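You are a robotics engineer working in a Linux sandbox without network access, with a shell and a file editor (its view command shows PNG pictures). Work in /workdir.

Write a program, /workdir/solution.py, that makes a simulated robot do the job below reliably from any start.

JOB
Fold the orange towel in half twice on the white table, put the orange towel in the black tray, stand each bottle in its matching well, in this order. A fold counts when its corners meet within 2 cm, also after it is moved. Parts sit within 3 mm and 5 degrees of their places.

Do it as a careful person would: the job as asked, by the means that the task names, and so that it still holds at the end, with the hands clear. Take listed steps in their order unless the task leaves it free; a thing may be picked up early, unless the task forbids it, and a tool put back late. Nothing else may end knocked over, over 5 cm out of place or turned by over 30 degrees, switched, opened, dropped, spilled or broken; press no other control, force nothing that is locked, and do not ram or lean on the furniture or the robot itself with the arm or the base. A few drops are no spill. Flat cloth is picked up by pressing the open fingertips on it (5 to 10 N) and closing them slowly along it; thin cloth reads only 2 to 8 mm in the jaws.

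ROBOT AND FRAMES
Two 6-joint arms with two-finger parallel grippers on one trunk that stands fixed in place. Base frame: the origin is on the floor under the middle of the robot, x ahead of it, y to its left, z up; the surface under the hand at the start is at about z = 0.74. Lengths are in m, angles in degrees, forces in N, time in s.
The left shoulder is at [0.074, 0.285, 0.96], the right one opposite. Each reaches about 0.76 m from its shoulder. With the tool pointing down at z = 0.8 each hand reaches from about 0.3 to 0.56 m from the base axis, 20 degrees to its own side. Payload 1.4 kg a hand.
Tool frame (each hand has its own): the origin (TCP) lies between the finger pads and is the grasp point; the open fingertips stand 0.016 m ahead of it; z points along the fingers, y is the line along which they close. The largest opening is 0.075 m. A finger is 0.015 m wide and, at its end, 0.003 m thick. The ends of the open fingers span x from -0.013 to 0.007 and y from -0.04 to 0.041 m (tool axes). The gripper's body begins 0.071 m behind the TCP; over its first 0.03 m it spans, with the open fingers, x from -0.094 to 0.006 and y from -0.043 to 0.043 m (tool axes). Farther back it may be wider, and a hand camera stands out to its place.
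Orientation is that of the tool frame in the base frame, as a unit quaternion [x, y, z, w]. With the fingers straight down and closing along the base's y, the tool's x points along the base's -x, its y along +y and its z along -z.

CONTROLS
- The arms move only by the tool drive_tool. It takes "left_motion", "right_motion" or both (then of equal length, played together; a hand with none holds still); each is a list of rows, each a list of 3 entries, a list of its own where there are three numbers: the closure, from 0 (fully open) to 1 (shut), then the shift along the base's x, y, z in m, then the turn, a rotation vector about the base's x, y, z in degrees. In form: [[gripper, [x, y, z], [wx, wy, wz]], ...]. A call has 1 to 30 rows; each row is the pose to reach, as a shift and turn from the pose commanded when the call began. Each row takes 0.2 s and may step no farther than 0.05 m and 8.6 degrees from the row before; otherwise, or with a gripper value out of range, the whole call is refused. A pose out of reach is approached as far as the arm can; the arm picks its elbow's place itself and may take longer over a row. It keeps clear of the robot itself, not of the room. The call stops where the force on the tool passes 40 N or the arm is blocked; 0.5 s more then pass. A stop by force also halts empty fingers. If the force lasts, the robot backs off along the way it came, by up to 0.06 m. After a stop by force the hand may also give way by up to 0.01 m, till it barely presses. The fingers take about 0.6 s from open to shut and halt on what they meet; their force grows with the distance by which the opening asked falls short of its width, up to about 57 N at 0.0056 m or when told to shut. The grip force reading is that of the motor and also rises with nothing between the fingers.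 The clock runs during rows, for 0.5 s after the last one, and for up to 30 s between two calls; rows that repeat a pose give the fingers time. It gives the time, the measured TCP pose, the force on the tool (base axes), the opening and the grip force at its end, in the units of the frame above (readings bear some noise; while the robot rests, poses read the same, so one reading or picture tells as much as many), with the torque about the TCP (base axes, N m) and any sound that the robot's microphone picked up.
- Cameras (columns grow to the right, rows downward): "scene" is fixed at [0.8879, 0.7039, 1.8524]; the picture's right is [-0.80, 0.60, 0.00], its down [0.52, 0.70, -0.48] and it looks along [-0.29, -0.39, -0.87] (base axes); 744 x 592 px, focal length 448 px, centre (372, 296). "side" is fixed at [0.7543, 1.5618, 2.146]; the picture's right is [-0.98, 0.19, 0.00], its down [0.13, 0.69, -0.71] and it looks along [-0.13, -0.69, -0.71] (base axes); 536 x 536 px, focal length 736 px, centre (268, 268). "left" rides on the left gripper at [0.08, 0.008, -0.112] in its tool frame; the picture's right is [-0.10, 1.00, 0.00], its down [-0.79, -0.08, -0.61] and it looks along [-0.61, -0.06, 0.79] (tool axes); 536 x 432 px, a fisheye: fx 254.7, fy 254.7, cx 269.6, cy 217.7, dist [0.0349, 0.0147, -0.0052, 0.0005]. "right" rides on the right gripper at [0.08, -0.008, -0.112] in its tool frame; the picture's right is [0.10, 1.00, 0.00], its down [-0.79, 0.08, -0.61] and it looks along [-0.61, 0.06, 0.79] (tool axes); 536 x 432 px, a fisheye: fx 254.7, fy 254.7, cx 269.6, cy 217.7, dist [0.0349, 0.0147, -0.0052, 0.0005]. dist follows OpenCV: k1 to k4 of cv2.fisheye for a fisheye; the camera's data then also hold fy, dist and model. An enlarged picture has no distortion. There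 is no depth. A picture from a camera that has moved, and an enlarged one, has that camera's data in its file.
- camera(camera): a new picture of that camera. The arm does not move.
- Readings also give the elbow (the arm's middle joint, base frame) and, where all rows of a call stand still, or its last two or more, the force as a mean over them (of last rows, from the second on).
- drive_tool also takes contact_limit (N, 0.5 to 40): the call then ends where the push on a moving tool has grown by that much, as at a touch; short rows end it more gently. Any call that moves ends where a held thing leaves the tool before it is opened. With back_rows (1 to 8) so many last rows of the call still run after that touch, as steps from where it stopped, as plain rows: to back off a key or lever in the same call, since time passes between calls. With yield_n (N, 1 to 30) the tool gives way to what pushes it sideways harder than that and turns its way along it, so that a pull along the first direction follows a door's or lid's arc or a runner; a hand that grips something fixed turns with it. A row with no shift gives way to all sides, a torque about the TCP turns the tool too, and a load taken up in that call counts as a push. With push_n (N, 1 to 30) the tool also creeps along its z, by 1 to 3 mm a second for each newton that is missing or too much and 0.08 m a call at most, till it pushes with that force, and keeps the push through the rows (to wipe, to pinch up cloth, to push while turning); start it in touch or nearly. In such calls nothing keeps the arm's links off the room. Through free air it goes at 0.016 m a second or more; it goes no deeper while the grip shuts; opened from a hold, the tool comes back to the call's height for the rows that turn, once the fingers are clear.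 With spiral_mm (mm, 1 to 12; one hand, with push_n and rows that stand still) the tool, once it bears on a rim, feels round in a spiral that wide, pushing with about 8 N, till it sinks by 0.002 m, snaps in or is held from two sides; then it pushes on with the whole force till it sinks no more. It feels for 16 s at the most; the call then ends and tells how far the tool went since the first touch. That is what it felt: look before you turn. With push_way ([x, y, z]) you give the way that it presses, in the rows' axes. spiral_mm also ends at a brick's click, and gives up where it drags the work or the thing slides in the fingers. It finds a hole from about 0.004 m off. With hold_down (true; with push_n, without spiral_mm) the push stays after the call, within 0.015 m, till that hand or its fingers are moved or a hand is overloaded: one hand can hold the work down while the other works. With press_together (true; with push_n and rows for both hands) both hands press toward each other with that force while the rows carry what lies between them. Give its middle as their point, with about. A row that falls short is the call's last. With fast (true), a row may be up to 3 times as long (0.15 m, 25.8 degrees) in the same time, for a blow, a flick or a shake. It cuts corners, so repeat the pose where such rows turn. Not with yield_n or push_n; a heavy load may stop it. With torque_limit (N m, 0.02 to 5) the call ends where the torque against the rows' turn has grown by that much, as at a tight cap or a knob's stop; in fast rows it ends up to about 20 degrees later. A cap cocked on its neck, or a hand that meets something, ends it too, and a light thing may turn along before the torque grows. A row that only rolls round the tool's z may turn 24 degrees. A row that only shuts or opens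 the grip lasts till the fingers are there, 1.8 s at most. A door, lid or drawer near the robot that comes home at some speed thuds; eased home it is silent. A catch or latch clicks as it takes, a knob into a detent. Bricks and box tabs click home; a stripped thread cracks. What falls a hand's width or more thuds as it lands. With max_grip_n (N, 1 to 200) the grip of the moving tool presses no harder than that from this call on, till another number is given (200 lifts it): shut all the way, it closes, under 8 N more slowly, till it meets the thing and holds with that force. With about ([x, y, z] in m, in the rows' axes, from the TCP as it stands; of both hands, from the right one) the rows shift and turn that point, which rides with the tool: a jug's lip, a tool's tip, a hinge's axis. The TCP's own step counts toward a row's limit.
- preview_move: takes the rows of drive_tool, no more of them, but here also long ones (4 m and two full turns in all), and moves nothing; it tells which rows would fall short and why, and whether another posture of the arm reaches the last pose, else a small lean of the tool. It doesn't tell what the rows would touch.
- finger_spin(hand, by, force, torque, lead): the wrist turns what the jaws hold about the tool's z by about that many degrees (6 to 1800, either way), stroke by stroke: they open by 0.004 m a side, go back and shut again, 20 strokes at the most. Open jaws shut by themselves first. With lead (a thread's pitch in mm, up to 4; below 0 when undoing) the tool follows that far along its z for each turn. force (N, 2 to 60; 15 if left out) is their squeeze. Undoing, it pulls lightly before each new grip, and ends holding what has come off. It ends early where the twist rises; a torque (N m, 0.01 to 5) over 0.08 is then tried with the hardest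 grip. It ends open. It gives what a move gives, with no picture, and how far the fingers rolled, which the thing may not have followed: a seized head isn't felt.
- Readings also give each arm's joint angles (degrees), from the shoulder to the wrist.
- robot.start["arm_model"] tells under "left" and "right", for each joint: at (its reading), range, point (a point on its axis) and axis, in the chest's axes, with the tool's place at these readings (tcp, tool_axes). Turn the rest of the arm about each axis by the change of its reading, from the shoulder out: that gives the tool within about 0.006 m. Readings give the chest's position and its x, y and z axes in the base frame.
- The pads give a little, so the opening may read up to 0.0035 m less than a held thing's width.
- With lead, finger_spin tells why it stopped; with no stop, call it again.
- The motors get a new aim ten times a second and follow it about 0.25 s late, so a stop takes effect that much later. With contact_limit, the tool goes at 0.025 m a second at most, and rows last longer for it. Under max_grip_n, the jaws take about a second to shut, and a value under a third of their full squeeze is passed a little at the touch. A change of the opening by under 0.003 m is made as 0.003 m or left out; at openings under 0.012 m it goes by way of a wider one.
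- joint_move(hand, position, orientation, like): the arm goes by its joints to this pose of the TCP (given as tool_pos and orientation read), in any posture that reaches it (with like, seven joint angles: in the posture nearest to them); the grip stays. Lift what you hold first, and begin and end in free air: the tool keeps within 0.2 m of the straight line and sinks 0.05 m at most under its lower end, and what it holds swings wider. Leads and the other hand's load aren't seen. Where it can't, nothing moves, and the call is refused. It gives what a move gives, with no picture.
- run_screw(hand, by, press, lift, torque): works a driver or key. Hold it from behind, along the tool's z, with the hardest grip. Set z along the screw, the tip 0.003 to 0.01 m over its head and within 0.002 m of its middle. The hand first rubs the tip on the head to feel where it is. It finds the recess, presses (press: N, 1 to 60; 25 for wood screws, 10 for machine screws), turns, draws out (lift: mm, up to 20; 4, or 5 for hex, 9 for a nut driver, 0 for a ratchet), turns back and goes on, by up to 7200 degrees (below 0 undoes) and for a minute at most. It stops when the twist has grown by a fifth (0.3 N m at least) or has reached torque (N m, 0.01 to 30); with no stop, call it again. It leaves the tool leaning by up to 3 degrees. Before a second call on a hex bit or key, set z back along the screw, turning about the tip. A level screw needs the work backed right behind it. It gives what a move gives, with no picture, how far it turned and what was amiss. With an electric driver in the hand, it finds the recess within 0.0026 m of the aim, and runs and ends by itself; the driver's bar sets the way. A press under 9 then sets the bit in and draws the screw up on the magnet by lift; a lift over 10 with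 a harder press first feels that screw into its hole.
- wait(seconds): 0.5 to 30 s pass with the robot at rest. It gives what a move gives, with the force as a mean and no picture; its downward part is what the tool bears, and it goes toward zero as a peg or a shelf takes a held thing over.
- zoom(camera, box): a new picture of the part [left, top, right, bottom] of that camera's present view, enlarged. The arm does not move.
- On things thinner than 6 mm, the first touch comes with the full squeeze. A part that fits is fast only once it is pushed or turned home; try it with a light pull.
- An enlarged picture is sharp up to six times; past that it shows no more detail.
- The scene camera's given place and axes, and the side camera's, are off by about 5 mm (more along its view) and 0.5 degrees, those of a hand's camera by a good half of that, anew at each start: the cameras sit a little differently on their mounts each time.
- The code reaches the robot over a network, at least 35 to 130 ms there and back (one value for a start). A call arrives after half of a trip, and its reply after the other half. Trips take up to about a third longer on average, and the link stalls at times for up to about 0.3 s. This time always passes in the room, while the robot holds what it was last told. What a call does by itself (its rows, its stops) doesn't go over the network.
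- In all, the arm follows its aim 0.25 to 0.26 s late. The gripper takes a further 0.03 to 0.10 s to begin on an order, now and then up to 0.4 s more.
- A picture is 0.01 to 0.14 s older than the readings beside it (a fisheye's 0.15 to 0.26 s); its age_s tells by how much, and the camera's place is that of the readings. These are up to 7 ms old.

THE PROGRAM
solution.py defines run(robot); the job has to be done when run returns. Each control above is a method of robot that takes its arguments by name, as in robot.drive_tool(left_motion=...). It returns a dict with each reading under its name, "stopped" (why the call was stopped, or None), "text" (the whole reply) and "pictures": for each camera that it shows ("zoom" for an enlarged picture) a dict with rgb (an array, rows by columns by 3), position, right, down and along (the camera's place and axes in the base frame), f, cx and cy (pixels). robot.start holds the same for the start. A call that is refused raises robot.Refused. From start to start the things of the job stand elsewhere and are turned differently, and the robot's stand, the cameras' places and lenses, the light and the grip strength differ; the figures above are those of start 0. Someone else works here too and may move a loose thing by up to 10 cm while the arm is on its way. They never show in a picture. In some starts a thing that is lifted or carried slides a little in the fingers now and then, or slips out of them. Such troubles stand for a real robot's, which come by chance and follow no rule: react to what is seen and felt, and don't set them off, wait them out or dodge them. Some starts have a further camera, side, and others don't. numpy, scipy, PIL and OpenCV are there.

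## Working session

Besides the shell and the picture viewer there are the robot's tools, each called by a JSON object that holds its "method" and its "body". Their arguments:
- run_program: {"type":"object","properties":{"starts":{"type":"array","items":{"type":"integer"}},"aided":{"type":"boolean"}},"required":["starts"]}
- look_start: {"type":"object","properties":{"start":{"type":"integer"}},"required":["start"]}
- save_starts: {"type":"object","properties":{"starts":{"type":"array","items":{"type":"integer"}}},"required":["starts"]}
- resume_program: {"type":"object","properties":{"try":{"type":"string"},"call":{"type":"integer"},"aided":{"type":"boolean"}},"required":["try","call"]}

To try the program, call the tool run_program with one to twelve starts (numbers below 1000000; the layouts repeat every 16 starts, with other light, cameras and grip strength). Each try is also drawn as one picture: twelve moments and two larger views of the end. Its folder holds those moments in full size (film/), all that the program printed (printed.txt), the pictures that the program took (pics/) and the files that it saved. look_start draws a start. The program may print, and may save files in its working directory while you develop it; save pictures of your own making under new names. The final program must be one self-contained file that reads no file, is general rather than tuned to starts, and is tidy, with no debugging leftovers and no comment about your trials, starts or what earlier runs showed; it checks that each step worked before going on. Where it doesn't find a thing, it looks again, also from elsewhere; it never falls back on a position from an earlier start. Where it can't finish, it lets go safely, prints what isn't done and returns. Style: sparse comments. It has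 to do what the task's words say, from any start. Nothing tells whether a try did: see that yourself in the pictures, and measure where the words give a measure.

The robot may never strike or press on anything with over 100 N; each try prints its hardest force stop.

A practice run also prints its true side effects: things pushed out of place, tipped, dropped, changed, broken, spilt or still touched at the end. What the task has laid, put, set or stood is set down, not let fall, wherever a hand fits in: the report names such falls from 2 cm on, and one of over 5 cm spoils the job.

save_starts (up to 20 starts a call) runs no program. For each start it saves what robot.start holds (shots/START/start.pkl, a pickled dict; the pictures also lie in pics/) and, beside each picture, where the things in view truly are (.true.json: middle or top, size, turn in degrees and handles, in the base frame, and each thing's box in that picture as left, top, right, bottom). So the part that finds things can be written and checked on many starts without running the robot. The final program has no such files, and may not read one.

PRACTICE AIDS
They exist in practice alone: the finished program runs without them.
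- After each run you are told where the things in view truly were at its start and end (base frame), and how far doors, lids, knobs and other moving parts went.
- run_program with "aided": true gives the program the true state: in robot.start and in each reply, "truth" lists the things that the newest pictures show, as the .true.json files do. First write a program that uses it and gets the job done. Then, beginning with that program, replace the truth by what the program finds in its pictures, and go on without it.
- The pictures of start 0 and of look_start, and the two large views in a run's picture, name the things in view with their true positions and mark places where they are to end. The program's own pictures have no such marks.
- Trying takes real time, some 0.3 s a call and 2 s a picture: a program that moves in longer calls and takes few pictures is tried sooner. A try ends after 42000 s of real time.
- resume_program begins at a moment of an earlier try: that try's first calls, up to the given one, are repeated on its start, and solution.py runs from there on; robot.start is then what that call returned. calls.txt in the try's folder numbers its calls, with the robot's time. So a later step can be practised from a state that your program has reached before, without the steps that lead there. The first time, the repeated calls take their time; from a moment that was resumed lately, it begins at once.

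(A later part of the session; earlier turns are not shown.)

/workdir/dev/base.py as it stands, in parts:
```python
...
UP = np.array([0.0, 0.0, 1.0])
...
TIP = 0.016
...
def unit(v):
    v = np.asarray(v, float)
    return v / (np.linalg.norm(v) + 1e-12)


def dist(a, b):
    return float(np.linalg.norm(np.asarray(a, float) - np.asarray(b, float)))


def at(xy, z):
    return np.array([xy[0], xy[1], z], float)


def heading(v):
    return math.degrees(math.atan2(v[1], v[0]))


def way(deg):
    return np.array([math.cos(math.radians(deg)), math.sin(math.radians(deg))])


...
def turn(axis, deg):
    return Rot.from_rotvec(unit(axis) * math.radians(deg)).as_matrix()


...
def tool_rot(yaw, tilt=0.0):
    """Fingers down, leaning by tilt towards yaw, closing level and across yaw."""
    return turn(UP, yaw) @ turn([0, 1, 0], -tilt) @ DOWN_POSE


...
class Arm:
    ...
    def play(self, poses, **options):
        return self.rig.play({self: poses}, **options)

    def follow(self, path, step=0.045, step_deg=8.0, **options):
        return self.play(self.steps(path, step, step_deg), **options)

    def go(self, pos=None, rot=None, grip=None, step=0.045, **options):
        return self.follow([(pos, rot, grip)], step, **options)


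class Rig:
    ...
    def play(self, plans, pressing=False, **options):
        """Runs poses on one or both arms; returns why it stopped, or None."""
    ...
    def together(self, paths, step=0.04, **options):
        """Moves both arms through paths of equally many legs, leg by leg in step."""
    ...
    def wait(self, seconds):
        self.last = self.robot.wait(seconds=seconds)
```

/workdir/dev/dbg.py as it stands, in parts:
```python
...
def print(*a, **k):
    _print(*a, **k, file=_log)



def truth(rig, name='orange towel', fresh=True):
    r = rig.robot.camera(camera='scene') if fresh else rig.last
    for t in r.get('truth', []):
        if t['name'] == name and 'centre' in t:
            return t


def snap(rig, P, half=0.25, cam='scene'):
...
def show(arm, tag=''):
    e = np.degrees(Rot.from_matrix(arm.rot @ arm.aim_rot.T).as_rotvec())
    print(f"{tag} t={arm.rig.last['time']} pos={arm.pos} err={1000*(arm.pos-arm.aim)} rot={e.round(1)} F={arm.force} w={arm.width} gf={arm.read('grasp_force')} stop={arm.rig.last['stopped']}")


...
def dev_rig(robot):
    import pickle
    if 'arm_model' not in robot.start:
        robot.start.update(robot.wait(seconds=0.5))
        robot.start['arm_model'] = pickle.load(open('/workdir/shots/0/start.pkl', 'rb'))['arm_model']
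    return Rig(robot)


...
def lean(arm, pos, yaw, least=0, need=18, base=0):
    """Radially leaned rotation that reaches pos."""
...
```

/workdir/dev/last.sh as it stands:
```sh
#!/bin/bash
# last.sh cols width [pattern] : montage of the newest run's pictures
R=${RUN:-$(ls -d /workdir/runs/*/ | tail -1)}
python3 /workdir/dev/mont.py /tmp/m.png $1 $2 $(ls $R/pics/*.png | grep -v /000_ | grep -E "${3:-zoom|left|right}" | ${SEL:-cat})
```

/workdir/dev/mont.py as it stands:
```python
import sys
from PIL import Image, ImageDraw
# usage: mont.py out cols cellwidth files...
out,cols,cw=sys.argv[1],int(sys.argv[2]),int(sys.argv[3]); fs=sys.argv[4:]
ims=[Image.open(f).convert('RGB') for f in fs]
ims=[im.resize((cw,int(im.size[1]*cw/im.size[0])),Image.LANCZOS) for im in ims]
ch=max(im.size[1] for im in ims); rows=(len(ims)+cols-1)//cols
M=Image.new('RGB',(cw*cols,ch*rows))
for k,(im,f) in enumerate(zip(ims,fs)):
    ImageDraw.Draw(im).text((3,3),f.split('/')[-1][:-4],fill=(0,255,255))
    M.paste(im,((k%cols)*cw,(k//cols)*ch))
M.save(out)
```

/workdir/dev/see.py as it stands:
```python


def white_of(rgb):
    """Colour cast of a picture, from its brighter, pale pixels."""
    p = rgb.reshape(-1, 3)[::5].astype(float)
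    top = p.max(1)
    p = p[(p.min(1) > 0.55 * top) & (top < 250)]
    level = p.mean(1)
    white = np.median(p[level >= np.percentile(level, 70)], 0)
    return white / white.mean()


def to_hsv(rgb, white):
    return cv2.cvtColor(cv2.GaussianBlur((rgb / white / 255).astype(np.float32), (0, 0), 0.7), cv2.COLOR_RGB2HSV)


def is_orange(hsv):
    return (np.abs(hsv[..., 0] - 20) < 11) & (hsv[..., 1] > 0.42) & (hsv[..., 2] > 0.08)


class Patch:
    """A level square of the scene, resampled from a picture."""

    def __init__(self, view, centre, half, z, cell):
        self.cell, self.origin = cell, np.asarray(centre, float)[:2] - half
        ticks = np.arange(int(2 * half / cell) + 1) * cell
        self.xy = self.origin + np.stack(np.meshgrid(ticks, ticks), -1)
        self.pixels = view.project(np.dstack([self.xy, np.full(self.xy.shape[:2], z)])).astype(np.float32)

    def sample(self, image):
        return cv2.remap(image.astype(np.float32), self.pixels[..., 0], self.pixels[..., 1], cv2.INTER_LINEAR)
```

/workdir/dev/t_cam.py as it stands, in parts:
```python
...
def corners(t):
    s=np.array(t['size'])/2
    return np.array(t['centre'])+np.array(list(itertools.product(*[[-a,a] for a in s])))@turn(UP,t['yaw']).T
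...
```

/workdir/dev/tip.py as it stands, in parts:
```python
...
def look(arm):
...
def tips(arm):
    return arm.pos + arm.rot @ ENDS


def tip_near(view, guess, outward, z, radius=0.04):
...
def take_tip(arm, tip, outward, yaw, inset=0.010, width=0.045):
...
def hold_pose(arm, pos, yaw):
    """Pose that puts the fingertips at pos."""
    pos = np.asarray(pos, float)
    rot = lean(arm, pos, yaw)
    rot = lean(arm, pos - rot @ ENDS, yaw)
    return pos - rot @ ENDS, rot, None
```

View /tmp/m.png

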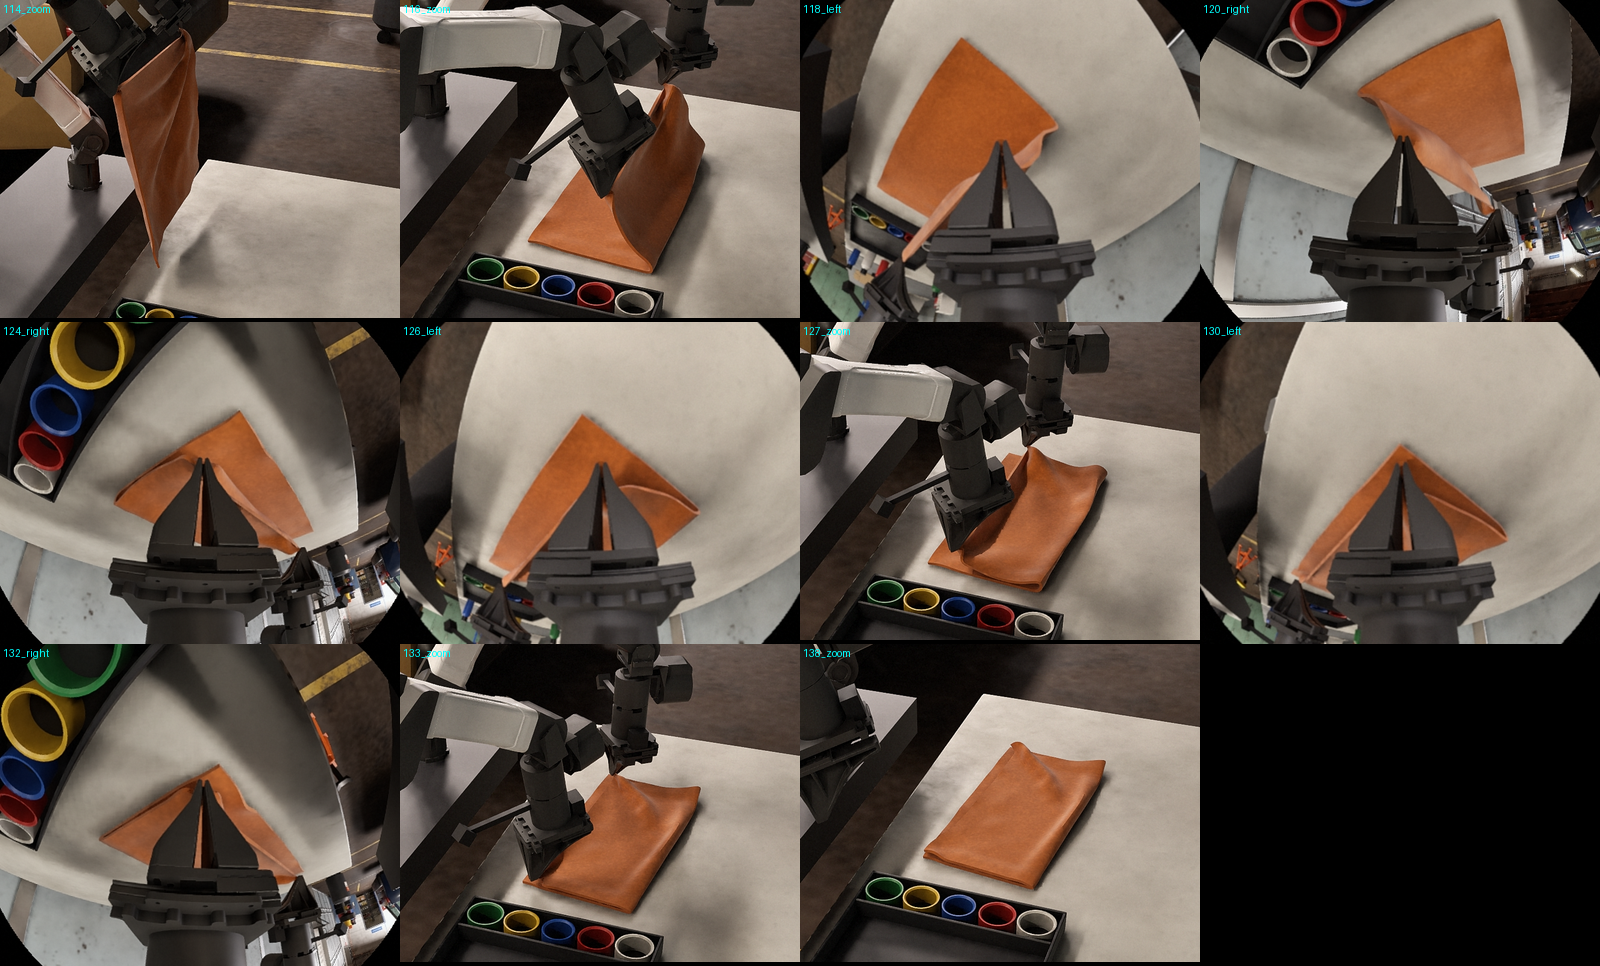

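```bash
cd /workdir; tail -2 runs/018_start7/calls.txt
cat > dev/e10.py <<'E'
def run(robot):
    rig = dev_rig(robot); L, R = rig.left, rig.right
    T = truth(rig); C = np.array(T['own_corners'])[:, :2]
    a, b = (C[1] + C[2]) / 2, (C[0] + C[3]) / 2
    u = unit(b - a); v = np.array([u[1], -u[0]])
    p = (a + b) / 2 + v * 0.085
    yaw = heading(v); Rr = tool_rot(yaw)
    L.go(at(p, 0.85), Rr, 0)
    L.go(at(p, 0.785))
    L.go(at(p, 0.74), step=0.008, pressing=True); show(L)
    look(L)
    L.play([(L.aim, L.aim_rot, 1.0)] * 2, pressing=True, max_grip_n=40); show(L)
    snap(rig, at(p, 0.78), 0.2)
    L.go(at(p, 0.85), step=0.02)
    snap(rig, at(p, 0.8), 0.2)
    L.go(at(p - u * 0.1, 0.96), step=0.03); rig.wait(1); show(L)
    snap(rig, at(p, 0.85), 0.2)
    L.follow([(at(p - u * 0.06, 0.91), None, None), (at(p + u * 0.08, 0.79), None, None), (at(p + u * 0.11, 0.775), None, None)], step=0.02)
    snap(rig, at(p, 0.78), 0.2)
    L.go(grip=0.5); L.go(L.aim + UP * 0.15, step=0.03)
    snap(rig, at(p, 0.78), 0.2)
    look(L)
E
cat dev/base.py dev/see.py dev/dbg.py dev/tip.py dev/e10.py > solution.py
```

```text
112 176.6 s drive_tool
113 176.7 s zoom
```

{"method": "resume_program", "body": {"try": "018_start7", "call": 112, "aided": true}}

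```text
start 7: the program ran to its end; ended at 204 s after 21 calls; force stops 0; side effects: none; picture: runs/019_start7/film.png
truly, at the start (base frame, m): orange towel middle [0.398, 0.407, 0.759], its own corners [[0.324, 0.462, 0.743], [0.294, 0.348, 0.743], [0.573, 0.357, 0.745], [0.408, 0.523, 0.743]], 31% lying open; white table top [0.55, 0.115, 0.74], turned -90.0 degrees; black tray top [0.37, -0.108, 0.744], turned -90.0 degrees; glaze bottle middle [0.327, -0.305, 0.795], turned 20.0 degrees; polish bottle middle [0.395, -0.37, 0.795], turned 10.0 degrees; sealant bottle middle [0.257, -0.414, 0.79], turned 83.0 degrees; compound bottle middle [0.481, -0.403, 0.79], turned 16.0 degrees; wax bottle middle [0.638, -0.307, 0.785], turned 86.0 degrees; black tray middle [0.37, -0.075, 0.755], turned -90.0 degrees
truly, at the end (base frame, m): orange towel middle [0.377, 0.383, 0.754], its own corners [[0.3, 0.383, 0.743], [0.289, 0.301, 0.754], [0.279, 0.282, 0.743], [0.285, 0.318, 0.743]], 28% lying open; white table top [0.55, 0.115, 0.74], turned -90.0 degrees; black tray top [0.37, -0.108, 0.744], turned -90.0 degrees; glaze bottle middle [0.327, -0.305, 0.795], turned 20.0 degrees; polish bottle middle [0.395, -0.37, 0.795], turned 10.0 degrees; sealant bottle middle [0.257, -0.414, 0.79], turned 83.0 degrees; compound bottle middle [0.481, -0.403, 0.79], turned 16.0 degrees; wax bottle middle [0.638, -0.307, 0.785], turned 86.0 degrees; black tray middle [0.37, -0.075, 0.755], turned -90.0 degrees
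```

```bash
cd /workdir; R=$(ls -d runs/*/ | tail -1); grep -vE "touch|floor" $R/log.txt | cut -c1-170; SEL="tail -7" dev/last.sh 4 400
```

```text
 t=181.4 pos=[0.3734 0.3326 0.7593] err=[ 0.2612 -0.0721 19.3   ] rot=[-0.4 -0.4  0.2] F=[-2.2  0.1 11.1] w=0.075 gf=0.0 stop=None
 t=185.7 pos=[0.3739 0.3321 0.7596] err=[ 0.7612 -0.5721 19.6   ] rot=[-0.1 -0.1  0.5] F=[-1.5  0.3 11.6] w=0.0083 gf=37.0 stop=None
  towel [[0.308, 0.472, 0.759], [0.277, 0.2, 0.753], [0.276, 0.195, 0.743], [0.304, 0.488, 0.744]] 0.42 0.782
  towel [[0.298, 0.435, 0.756], [0.282, 0.243, 0.751], [0.28, 0.229, 0.743], [0.301, 0.458, 0.743]] 0.32 0.862
 t=191.2 pos=[0.3628 0.2336 0.9572] err=[-1.1295  0.5029 -2.8   ] rot=[-0.5  0.1  0.2] F=[ 0.3 -0.3 -1.5] w=0.008 gf=39.4 stop=None
  towel [[0.296, 0.275, 0.8], [0.29, 0.222, 0.797], [0.283, 0.239, 0.771], [0.291, 0.259, 0.768]] 0.08 0.971
  towel [[0.3, 0.383, 0.743], [0.289, 0.302, 0.754], [0.279, 0.282, 0.743], [0.285, 0.319, 0.743]] 0.27 0.794
  towel [[0.3, 0.383, 0.743], [0.289, 0.301, 0.754], [0.279, 0.282, 0.743], [0.285, 0.318, 0.743]] 0.28 0.787
```

View /tmp/m.png

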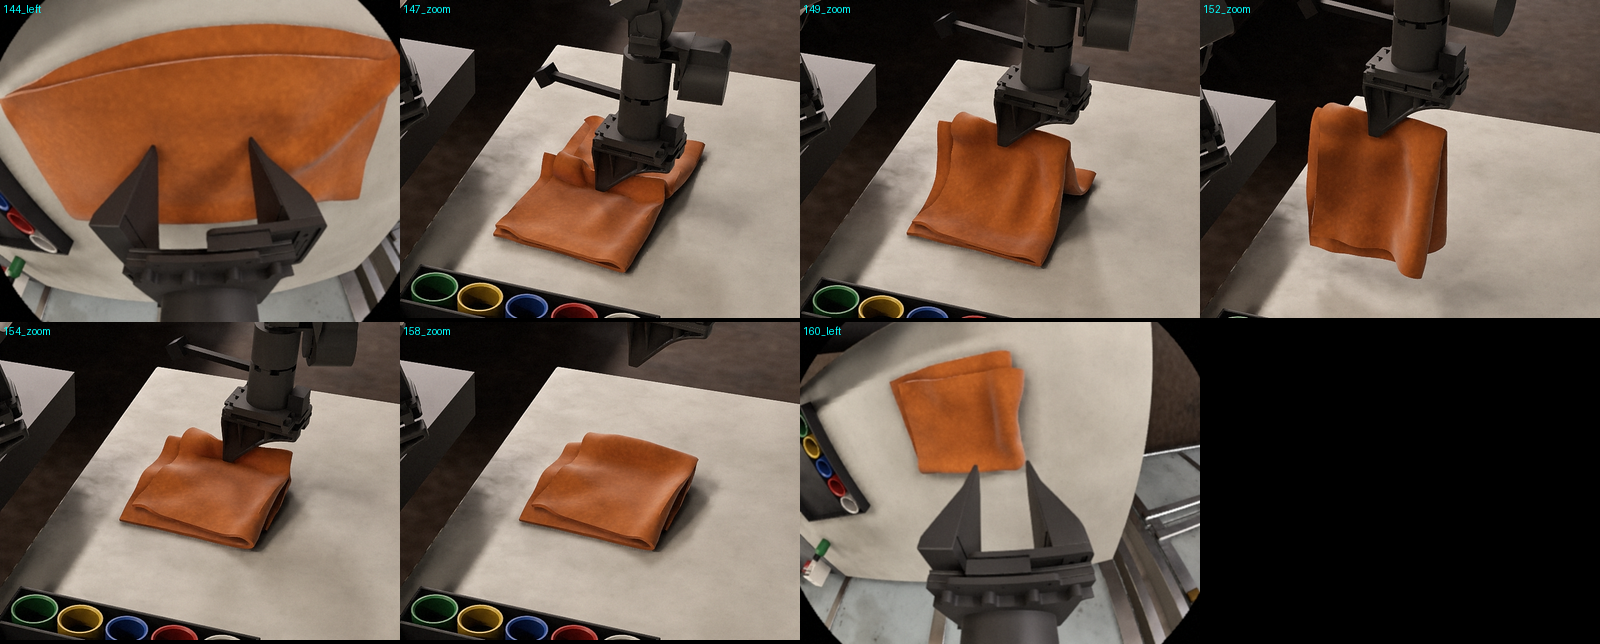

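```bash
cd /workdir; cat > dev/e10.py <<'E'
def spread(rig):
    T = truth(rig); C = np.array(T['own_corners']); print('  corners rel', (1000 * (C - C.mean(0))).round(0).tolist(), T['top_z'])

def run(robot):
    rig = dev_rig(robot); L, R = rig.left, rig.right
    T = truth(rig); C = np.array(T['own_corners'])[:, :2]
    a, b = (C[1] + C[2]) / 2, (C[0] + C[3]) / 2
    u = unit(b - a); v = np.array([u[1], -u[0]])
    p = (a + b) / 2 + v * 0.055 + u * 0.005
    yaw = heading(v); Rr = tool_rot(yaw)
    L.go(at(p, 0.85), Rr, 0.15)
    L.go(at(p, 0.785))
    L.go(at(p, 0.74), step=0.008, pressing=True); show(L)
    L.play([(L.aim, L.aim_rot, 1.0)] * 2, pressing=True, max_grip_n=40); show(L)
    L.go(at(p, 0.85), step=0.02)
    p = p + v * 0.05
    L.go(at(p - u * 0.1, 0.97), step=0.03); rig.wait(1); show(L)
    snap(rig, at(p, 0.85), 0.2); spread(rig)
    lean_ = lambda d: turn(at(v, 0), -d) @ Rr
    L.follow([(at(p - u * 0.08, 0.945), lean_(10), None), (at(p + u * 0.02, 0.90), lean_(30), None), (at(p + u * 0.12, 0.82), lean_(45), None)], step=0.015)
    snap(rig, at(p, 0.78), 0.2); spread(rig)
    L.follow([(at(p + u * 0.17, 0.772), lean_(45), None)], step=0.015); show(L)
    snap(rig, at(p + u * 0.08, 0.78), 0.15); spread(rig)
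    L.go(grip=0.6); L.go(L.aim + UP * 0.03 + at(u, 0) * 0.04, step=0.02); L.go(at(p + u * 0.08, 0.95), Rr, 0)
    snap(rig, at(p + u * 0.08, 0.78), 0.15); spread(rig)
    look(L)
E
cat dev/base.py dev/see.py dev/dbg.py dev/tip.py dev/e10.py > solution.py
```

```text
(no output)
```

{"method": "resume_program", "body": {"try": "018_start7", "call": 112, "aided": true}}

```text
start 7: the program ran to its end; ended at 200 s after 24 calls; force stops 0; side effects: none; picture: runs/020_start7/film.png
truly, at the start (base frame, m): orange towel middle [0.398, 0.407, 0.759], its own corners [[0.324, 0.462, 0.743], [0.294, 0.348, 0.743], [0.573, 0.357, 0.745], [0.408, 0.523, 0.743]], 31% lying open; white table top [0.55, 0.115, 0.74], turned -90.0 degrees; black tray top [0.37, -0.108, 0.744], turned -90.0 degrees; glaze bottle middle [0.327, -0.305, 0.795], turned 20.0 degrees; polish bottle middle [0.395, -0.37, 0.795], turned 10.0 degrees; sealant bottle middle [0.257, -0.414, 0.79], turned 83.0 degrees; compound bottle middle [0.481, -0.403, 0.79], turned 16.0 degrees; wax bottle middle [0.638, -0.307, 0.785], turned 86.0 degrees; black tray middle [0.37, -0.075, 0.755], turned -90.0 degrees
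truly, at the end (base frame, m): orange towel middle [0.422, 0.378, 0.753], its own corners [[0.317, 0.357, 0.743], [0.337, 0.296, 0.756], [0.329, 0.29, 0.745], [0.323, 0.306, 0.743]], 28% lying open; white table top [0.55, 0.115, 0.74], turned -90.0 degrees; black tray top [0.37, -0.108, 0.744], turned -90.0 degrees; glaze bottle middle [0.327, -0.305, 0.795], turned 20.0 degrees; polish bottle middle [0.395, -0.37, 0.795], turned 10.0 degrees; sealant bottle middle [0.257, -0.414, 0.79], turned 83.0 degrees; compound bottle middle [0.481, -0.403, 0.79], turned 16.0 degrees; wax bottle middle [0.638, -0.307, 0.785], turned 86.0 degrees; black tray middle [0.37, -0.075, 0.755], turned -90.0 degrees
```

```bash
cd /workdir; R=$(ls -d runs/*/ | tail -1); grep -vE "touch|floor|towel" $R/log.txt | cut -c1-170; SEL="tail -5" dev/last.sh 3 520
```

```text
 t=181.3 pos=[0.3431 0.3405 0.7591] err=[-0.6267  0.0863 19.1   ] rot=[-0.2 -0.3  0. ] F=[-1.3  0.7 15. ] w=0.0635 gf=0.1 stop=None
 t=183.7 pos=[0.3435 0.3399 0.7591] err=[-0.2267 -0.5137 19.1   ] rot=[-0.3  0.1  0.2] F=[-0.9 -1.5 14. ] w=0.0115 gf=33.0 stop=None
 t=189.0 pos=[0.384  0.2363 0.9693] err=[-0.305  0.066 -0.7  ] rot=[-0.6 -0.5 -0.1] F=[-1.7  0.3 -1.1] w=0.008 gf=38.0 stop=None
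  corners rel [[-15.0, 29.0, 29.0], [9.0, -25.0, -1.0], [5.0, -15.0, -14.0], [2.0, 10.0, -13.0]] 0.975
   ! left 193.7 astray [ -2.4654 -25.8991  21.4   ] 5.8 left hand out of reach, approached as far as the arm can: row 18 (row 18: joint 4 at its end (1 is at the shoulder
  corners rel [[-9.0, 45.0, -4.0], [11.0, -16.0, 9.0], [2.0, -23.0, -1.0], [-4.0, -7.0, -4.0]] 0.848
   ! left 194.8 astray [ -7.97   -71.9866  63.7   ] 5.6 left hand out of reach, approached as far as the arm can: row 1 (row 1: joint 4 at its end (1 is at the shoulder);
 t=194.8 pos=[0.4012 0.4331 0.8357] err=[0. 0. 0.] rot=[0. 0. 0.] F=[-0.6 -1.3 -0.5] w=0.0075 gf=40.7 stop=None
  corners rel [[-9.0, 45.0, -4.0], [11.0, -16.0, 10.0], [2.0, -23.0, -1.0], [-4.0, -7.0, -4.0]] 0.843
   ! left 196.9 astray [ -5.6837 -40.33   -28.9   ] 1.0 left hand out of reach, approached as far as the arm can: row 1 (row 1: joint 4 at its end (1 is at the shoulder);
  corners rel [[-10.0, 45.0, -4.0], [11.0, -16.0, 9.0], [3.0, -22.0, -2.0], [-4.0, -6.0, -4.0]] 0.775
```

View /tmp/m.png

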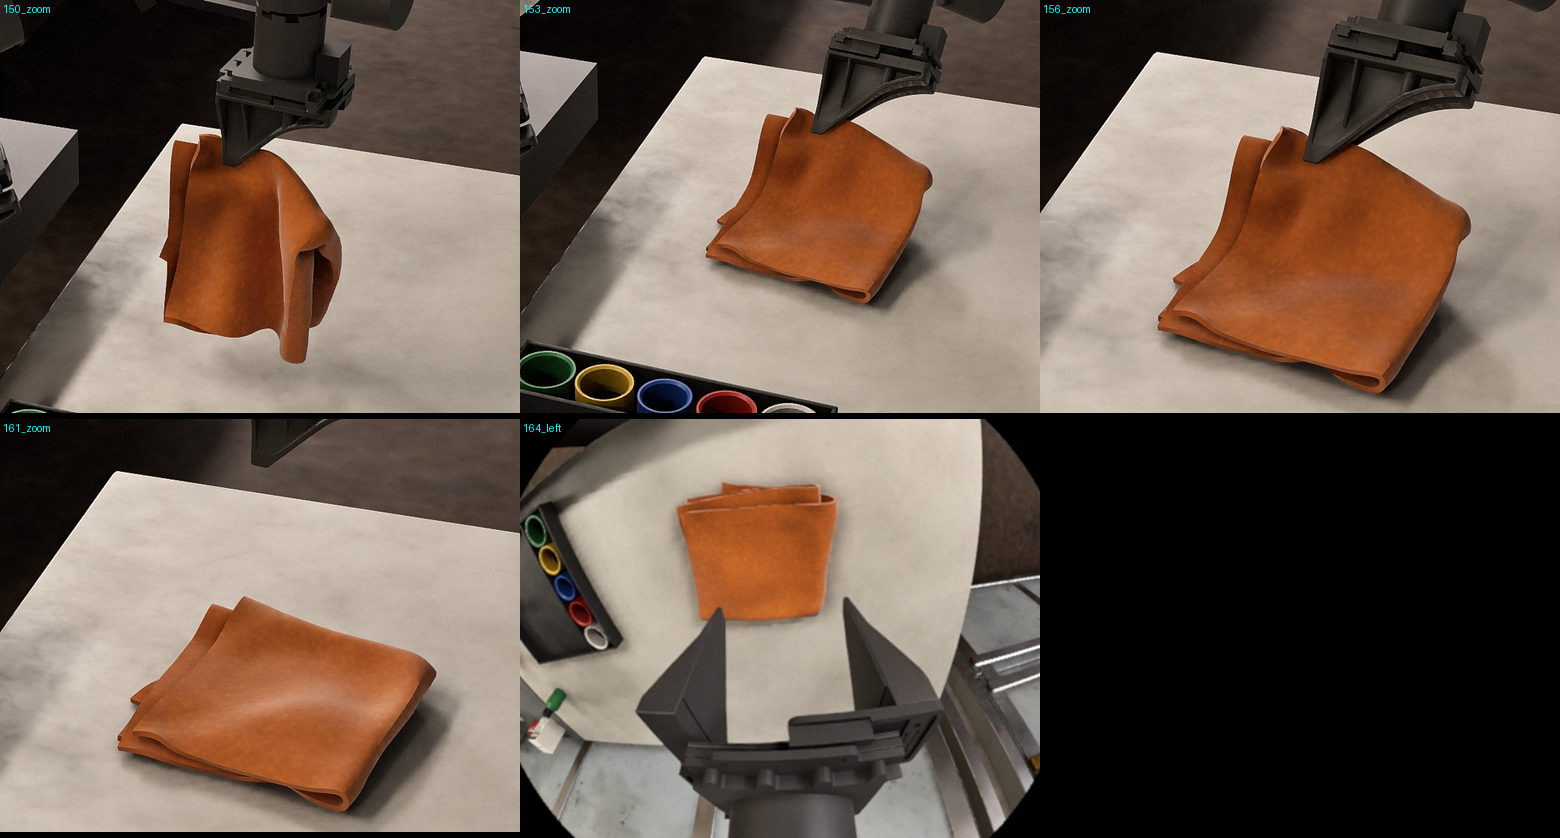

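```bash
cd /workdir; cat > dev/e11.py <<'E'
def spread(rig):
    T = truth(rig); C = np.array(T['own_corners']); print('  corners rel', (1000 * (C - C.mean(0))).round(0).tolist(), T['top_z'])

def run(robot):
    rig = dev_rig(robot); L, R = rig.left, rig.right
    T = truth(rig); C = np.array(T['own_corners'])[:, :2]
    a, b = (C[1] + C[2]) / 2, (C[0] + C[3]) / 2
    u = unit(b - a); v = np.array([u[1], -u[0]])
    yaws = {R: 40, L: -60}
    take_tip(L, a + v * 0.175, unit(v - u), yaws[L], 0.016, 0.06)
    take_tip(R, a, unit(-v - u), yaws[R], 0.014, 0.055)
    snap(rig, at(a + v * 0.09, 0.78), 0.15)
    gap = dist(tips(L)[:2], tips(R)[:2]); print('gap', gap)
    o = np.array([0.26, 0.11])
    def both(*legs, step=0.03):
        rig.together({arm: [hold_pose(arm, at(o + [gap * (arm is L), y], z), yaws[arm]) for y, z in legs] for arm in (L, R)}, step)
    both((0.1, 0.9), (0.1, 1.0), (0.04, 1.11), (-0.02, 1.13))
    rig.wait(1)
    snap(rig, [0.35, 0.12, 0.93], 0.25)
    both((0.04, 1.08), (0.12, 1.02), (0.23, 0.90), (0.17, 0.86))
    snap(rig, [0.35, 0.22, 0.8], 0.2)
    look(L); look(R)
    C = np.array(rig.truth[0]['own_corners'])[:, :2]
    B = (C[0] + C[3]) / 2
    def to(*legs, step=0.02):
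        rig.together({a: [hold_pose(a, at(B + [0.008 + gap * (a is L), 0.008 + d], a.floor + h), yaws[a]) for d, h in legs] for a in yaws}, step)
    to((0.10, 0.12), (0.055, 0.075), (0.03, 0.045))
    seen = tip_near(look(R), B, -way(45), R.floor + 0.008); look(L)
    print('seen', 1000 * (seen - B)); B = seen + (R.aim - R.pos)[:2]
    to((0.0, 0.018))
    snap(rig, [0.35, 0.2, 0.78], 0.15); spread(rig)
    rig.together({a: [(None, None, 0.6), (None, None, 0.6)] for a in yaws})
    rig.together({a: [(a.aim + UP * 0.1, lean(a, a.aim + UP * 0.1, yaws[a]), None)] for a in yaws}, 0.02)
    rig.together({L: [([0.35, 0.35, 1.0], tool_rot(0, 20), None)], R: [([0.25, -0.1, 1.0], tool_rot(30, 20), None)]})
    snap(rig, [0.35, 0.22, 0.75], 0.15); spread(rig)
E
cat dev/base.py dev/see.py dev/dbg.py dev/tip.py dev/e11.py > solution.py
```

```text
(no output)
```

{"method": "resume_program", "body": {"try": "018_start7", "call": 112, "aided": true}}

```text
start 7: the program crashed; ended at 196 s after 18 calls; force stops 0; side effects: pk towel is still touched; picture: runs/021_start7/film.png
truly, at the start (base frame, m): orange towel middle [0.398, 0.407, 0.759], its own corners [[0.324, 0.462, 0.743], [0.294, 0.348, 0.743], [0.573, 0.357, 0.745], [0.408, 0.523, 0.743]], 31% lying open; white table top [0.55, 0.115, 0.74], turned -90.0 degrees; black tray top [0.37, -0.108, 0.744], turned -90.0 degrees; glaze bottle middle [0.327, -0.305, 0.795], turned 20.0 degrees; polish bottle middle [0.395, -0.37, 0.795], turned 10.0 degrees; sealant bottle middle [0.257, -0.414, 0.79], turned 83.0 degrees; compound bottle middle [0.481, -0.403, 0.79], turned 16.0 degrees; wax bottle middle [0.638, -0.307, 0.785], turned 86.0 degrees; black tray middle [0.37, -0.075, 0.755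], turned -90.0 degrees
truly, at the end (base frame, m): orange towel middle [0.377, 0.332, 0.748], its own corners [[0.309, 0.507, 0.76], [0.288, 0.161, 0.755], [0.274, 0.164, 0.743], [0.304, 0.52, 0.744]], 50% lying open; white table top [0.55, 0.115, 0.74], turned -90.0 degrees; black tray top [0.37, -0.108, 0.744], turned -90.0 degrees; glaze bottle middle [0.327, -0.305, 0.795], turned 20.0 degrees; polish bottle middle [0.395, -0.37, 0.795], turned 10.0 degrees; sealant bottle middle [0.257, -0.414, 0.79], turned 83.0 degrees; compound bottle middle [0.481, -0.403, 0.79], turned 16.0 degrees; wax bottle middle [0.638, -0.307, 0.785], turned 86.0 degrees; black tray middle [0.37, -0.075, 0.755], turned -90.0 degrees
Traceback (most recent call last):
  File "solution.py", line 526, in run
    take_tip(R, a, unit(-v - u), yaws[R], 0.014, 0.055)
    ~~~~~~~~^^^^^^^^^^^^^^^^^^^^^^^^^^^^^^^^^^^^^^^^^^^
  File "solution.py", line 494, in take_tip
    miss = tip - outward * inset - tips(arm)[:2]
           ~~~~^~~~~~~~~~~~~~~~~
TypeError: unsupported operand type(s) for -: 'NoneType' and 'float'
```

```bash
cd /workdir; R=$(ls -d runs/*/ | tail -1); grep -vE "touch" $R/log.txt | cut -c1-200; SEL="tail -16" dev/last.sh 4 400
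```

```text
  hover left moved [ -0.8333 -12.8333]
  floor 0.7390727610540688 miss [-3.2535 -1.2353]
held t=189.1 pos=[0.4331 0.1514 0.7767] err=[-3.8556  0.3582 -3.3728] rot=[-0.3  0.6 -0.1] F=[-0.4  1.3 -0.9] w=0.0032 gf=51.8 stop=None
   ! right 190.7 astray [  -9.9348 -141.4119  149.0753] 6.1 right hand out of reach, approached as far as the arm can: row 5 (row 5: the arm would meet the other arm; short by 0.021 m and 1.0 degrees)
  hover right moved [ 2.3333 14.3333]
   ! right 193.3 astray [ -22.5373 -163.891   166.4753] 6.2 right hand out of reach, approached as far as the arm can: row 1 (row 1: the arm would meet the other arm; short by 0.018 m and 0.0 degrees)
   ! right 194.2  [ -20.4884 -148.9918  184.0684] 5.6 right hand out of reach, approached as far as the arm can: row 1 (row 1: the arm would meet the other arm; short by 0.008 m and 0.0 degrees)
   ! right 195.0  [ -22.5373 -163.891   202.4753] 6.2 right hand out of reach, approached as far as the arm can: row 1 (row 1: the arm would meet the other arm; short by 0.008 m and 0.0 degrees)
```

View /tmp/m.png

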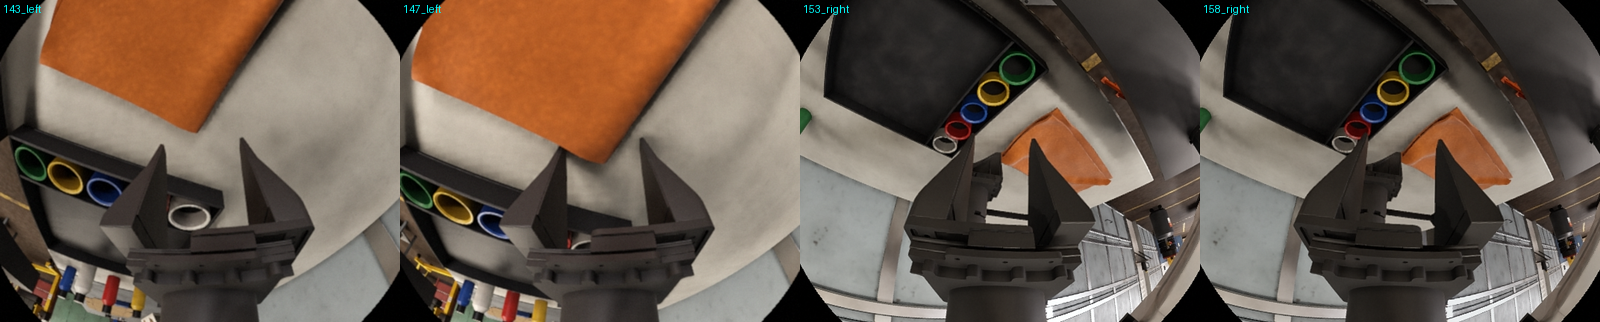

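```bash
cd /workdir; cat > dev/e12.py <<'E'
def spread(rig):
    T = truth(rig); C = np.array(T['own_corners']); print('  corners rel', (1000 * (C - C.mean(0))).round(0).tolist(), T['top_z'])
    return C

def run(robot):
    rig = dev_rig(robot); L, R = rig.left, rig.right
    T = truth(rig); C = np.array(T['own_corners'])[:, :2]
    a, b = C[2], C[3]
    u = unit(b - a); v = np.array([u[1], -u[0]])
    side = 0.05
    p = b + v * side - u * INSET
    yaw = heading(v); Rr = tool_rot(yaw)
    L.go(at(p, 0.85), Rr, 0.05)
    L.go(at(p, 0.785))
    L.go(at(p, 0.742), step=0.008, pressing=True); show(L)
    look(L)
    L.play([(L.aim, L.aim_rot, 1.0)] * 2, pressing=True, max_grip_n=40); show(L)
    L.go(at(p, 0.79), step=0.02); look(L)
    snap(rig, at(p, 0.77), 0.12); spread(rig)
    m = (a + b) / 2 + v * side
    pose = lambda s, h, lean: (at(m + u * s, 0.765 + h), turn(at(v, 0), lean) @ Rr, None)
    L.follow([pose(0.12, 0.08, 0), pose(0.05, 0.14, 0), pose(-0.03, 0.15, 10)], step=0.03)
    snap(rig, at(m, 0.82), 0.2)
    L.follow([pose(-0.09, 0.11, 20), pose(-0.125, 0.06, 30)], step=0.03)
    look(L)
    L.follow([pose(-0.145, 0.02, 35)], step=0.02); show(L)
    snap(rig, at(m - u * 0.09, 0.78), 0.15); spread(rig)
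    L.go(grip=0.6); L.go(L.aim + UP * 0.04 - at(u, 0) * 0.03, step=0.02); L.go(at(m - u * 0.08, 0.95), Rr, 0)
    snap(rig, at(m - u * 0.09, 0.78), 0.15); spread(rig)
    look(L)
INSET = 0.0
E
cat dev/base.py dev/see.py dev/dbg.py dev/tip.py dev/e12.py > solution.py
```

```text
(no output)
```

{"method": "resume_program", "body": {"try": "018_start7", "call": 112, "aided": true}}

```text
start 7: the program ran to its end; ended at 206 s after 28 calls; force stops 0; side effects: none; picture: runs/022_start7/film.png
truly, at the start (base frame, m): orange towel middle [0.398, 0.407, 0.759], its own corners [[0.324, 0.462, 0.743], [0.294, 0.348, 0.743], [0.573, 0.357, 0.745], [0.408, 0.523, 0.743]], 31% lying open; white table top [0.55, 0.115, 0.74], turned -90.0 degrees; black tray top [0.37, -0.108, 0.744], turned -90.0 degrees; glaze bottle middle [0.327, -0.305, 0.795], turned 20.0 degrees; polish bottle middle [0.395, -0.37, 0.795], turned 10.0 degrees; sealant bottle middle [0.257, -0.414, 0.79], turned 83.0 degrees; compound bottle middle [0.481, -0.403, 0.79], turned 16.0 degrees; wax bottle middle [0.638, -0.307, 0.785], turned 86.0 degrees; black tray middle [0.37, -0.075, 0.755], turned -90.0 degrees
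truly, at the end (base frame, m): orange towel middle [0.356, 0.298, 0.751], its own corners [[0.279, 0.186, 0.759], [0.266, 0.195, 0.75], [0.265, 0.192, 0.743], [0.252, 0.445, 0.743]], 36% lying open; white table top [0.55, 0.115, 0.74], turned -90.0 degrees; black tray top [0.37, -0.108, 0.744], turned -90.0 degrees; glaze bottle middle [0.327, -0.305, 0.795], turned 20.0 degrees; polish bottle middle [0.395, -0.37, 0.795], turned 10.0 degrees; sealant bottle middle [0.257, -0.414, 0.79], turned 83.0 degrees; compound bottle middle [0.481, -0.403, 0.79], turned 16.0 degrees; wax bottle middle [0.638, -0.307, 0.785], turned 86.0 degrees; black tray middle [0.37, -0.075, 0.755], turned -90.0 degrees
```

```bash
cd /workdir; R=$(ls -d runs/*/ | tail -1); grep -vE "touch|towel" $R/log.txt | cut -c1-200; SEL="tail -8" dev/last.sh 4 400
```

```text
 t=181.3 pos=[0.3511 0.5169 0.7609] err=[-0.7214  1.1222 18.9   ] rot=[-0.  -0.5  0.1] F=[-2.9 -1.3 11.5] w=0.071 gf=0.1 stop=None
 t=185.4 pos=[0.3498 0.5129 0.7616] err=[-2.0214 -2.8778 19.6   ] rot=[-0.7  0.   0.5] F=[-0.2  0.1  9. ] w=0.0025 gf=50.6 stop=None
  corners rel [[22.0, 161.0, 23.0], [-22.0, -170.0, -2.0], [-23.0, -172.0, -11.0], [21.0, 180.0, -10.0]] 0.784
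 t=195.5 pos=[0.3224 0.1937 0.7866] err=[-2.1772 -0.5957  1.6   ] rot=[-0.8 -0.   0.4] F=[-2.4  1.9  1.5] w=0.0025 gf=50.8 stop=None
  corners rel [[17.0, -57.0, 33.0], [-1.0, -64.0, -5.0], [-2.0, -66.0, -14.0], [-15.0, 187.0, -14.0]] 0.792
  corners rel [[14.0, -68.0, 10.0], [1.0, -60.0, 1.0], [-1.0, -62.0, -6.0], [-14.0, 190.0, -6.0]] 0.788
```

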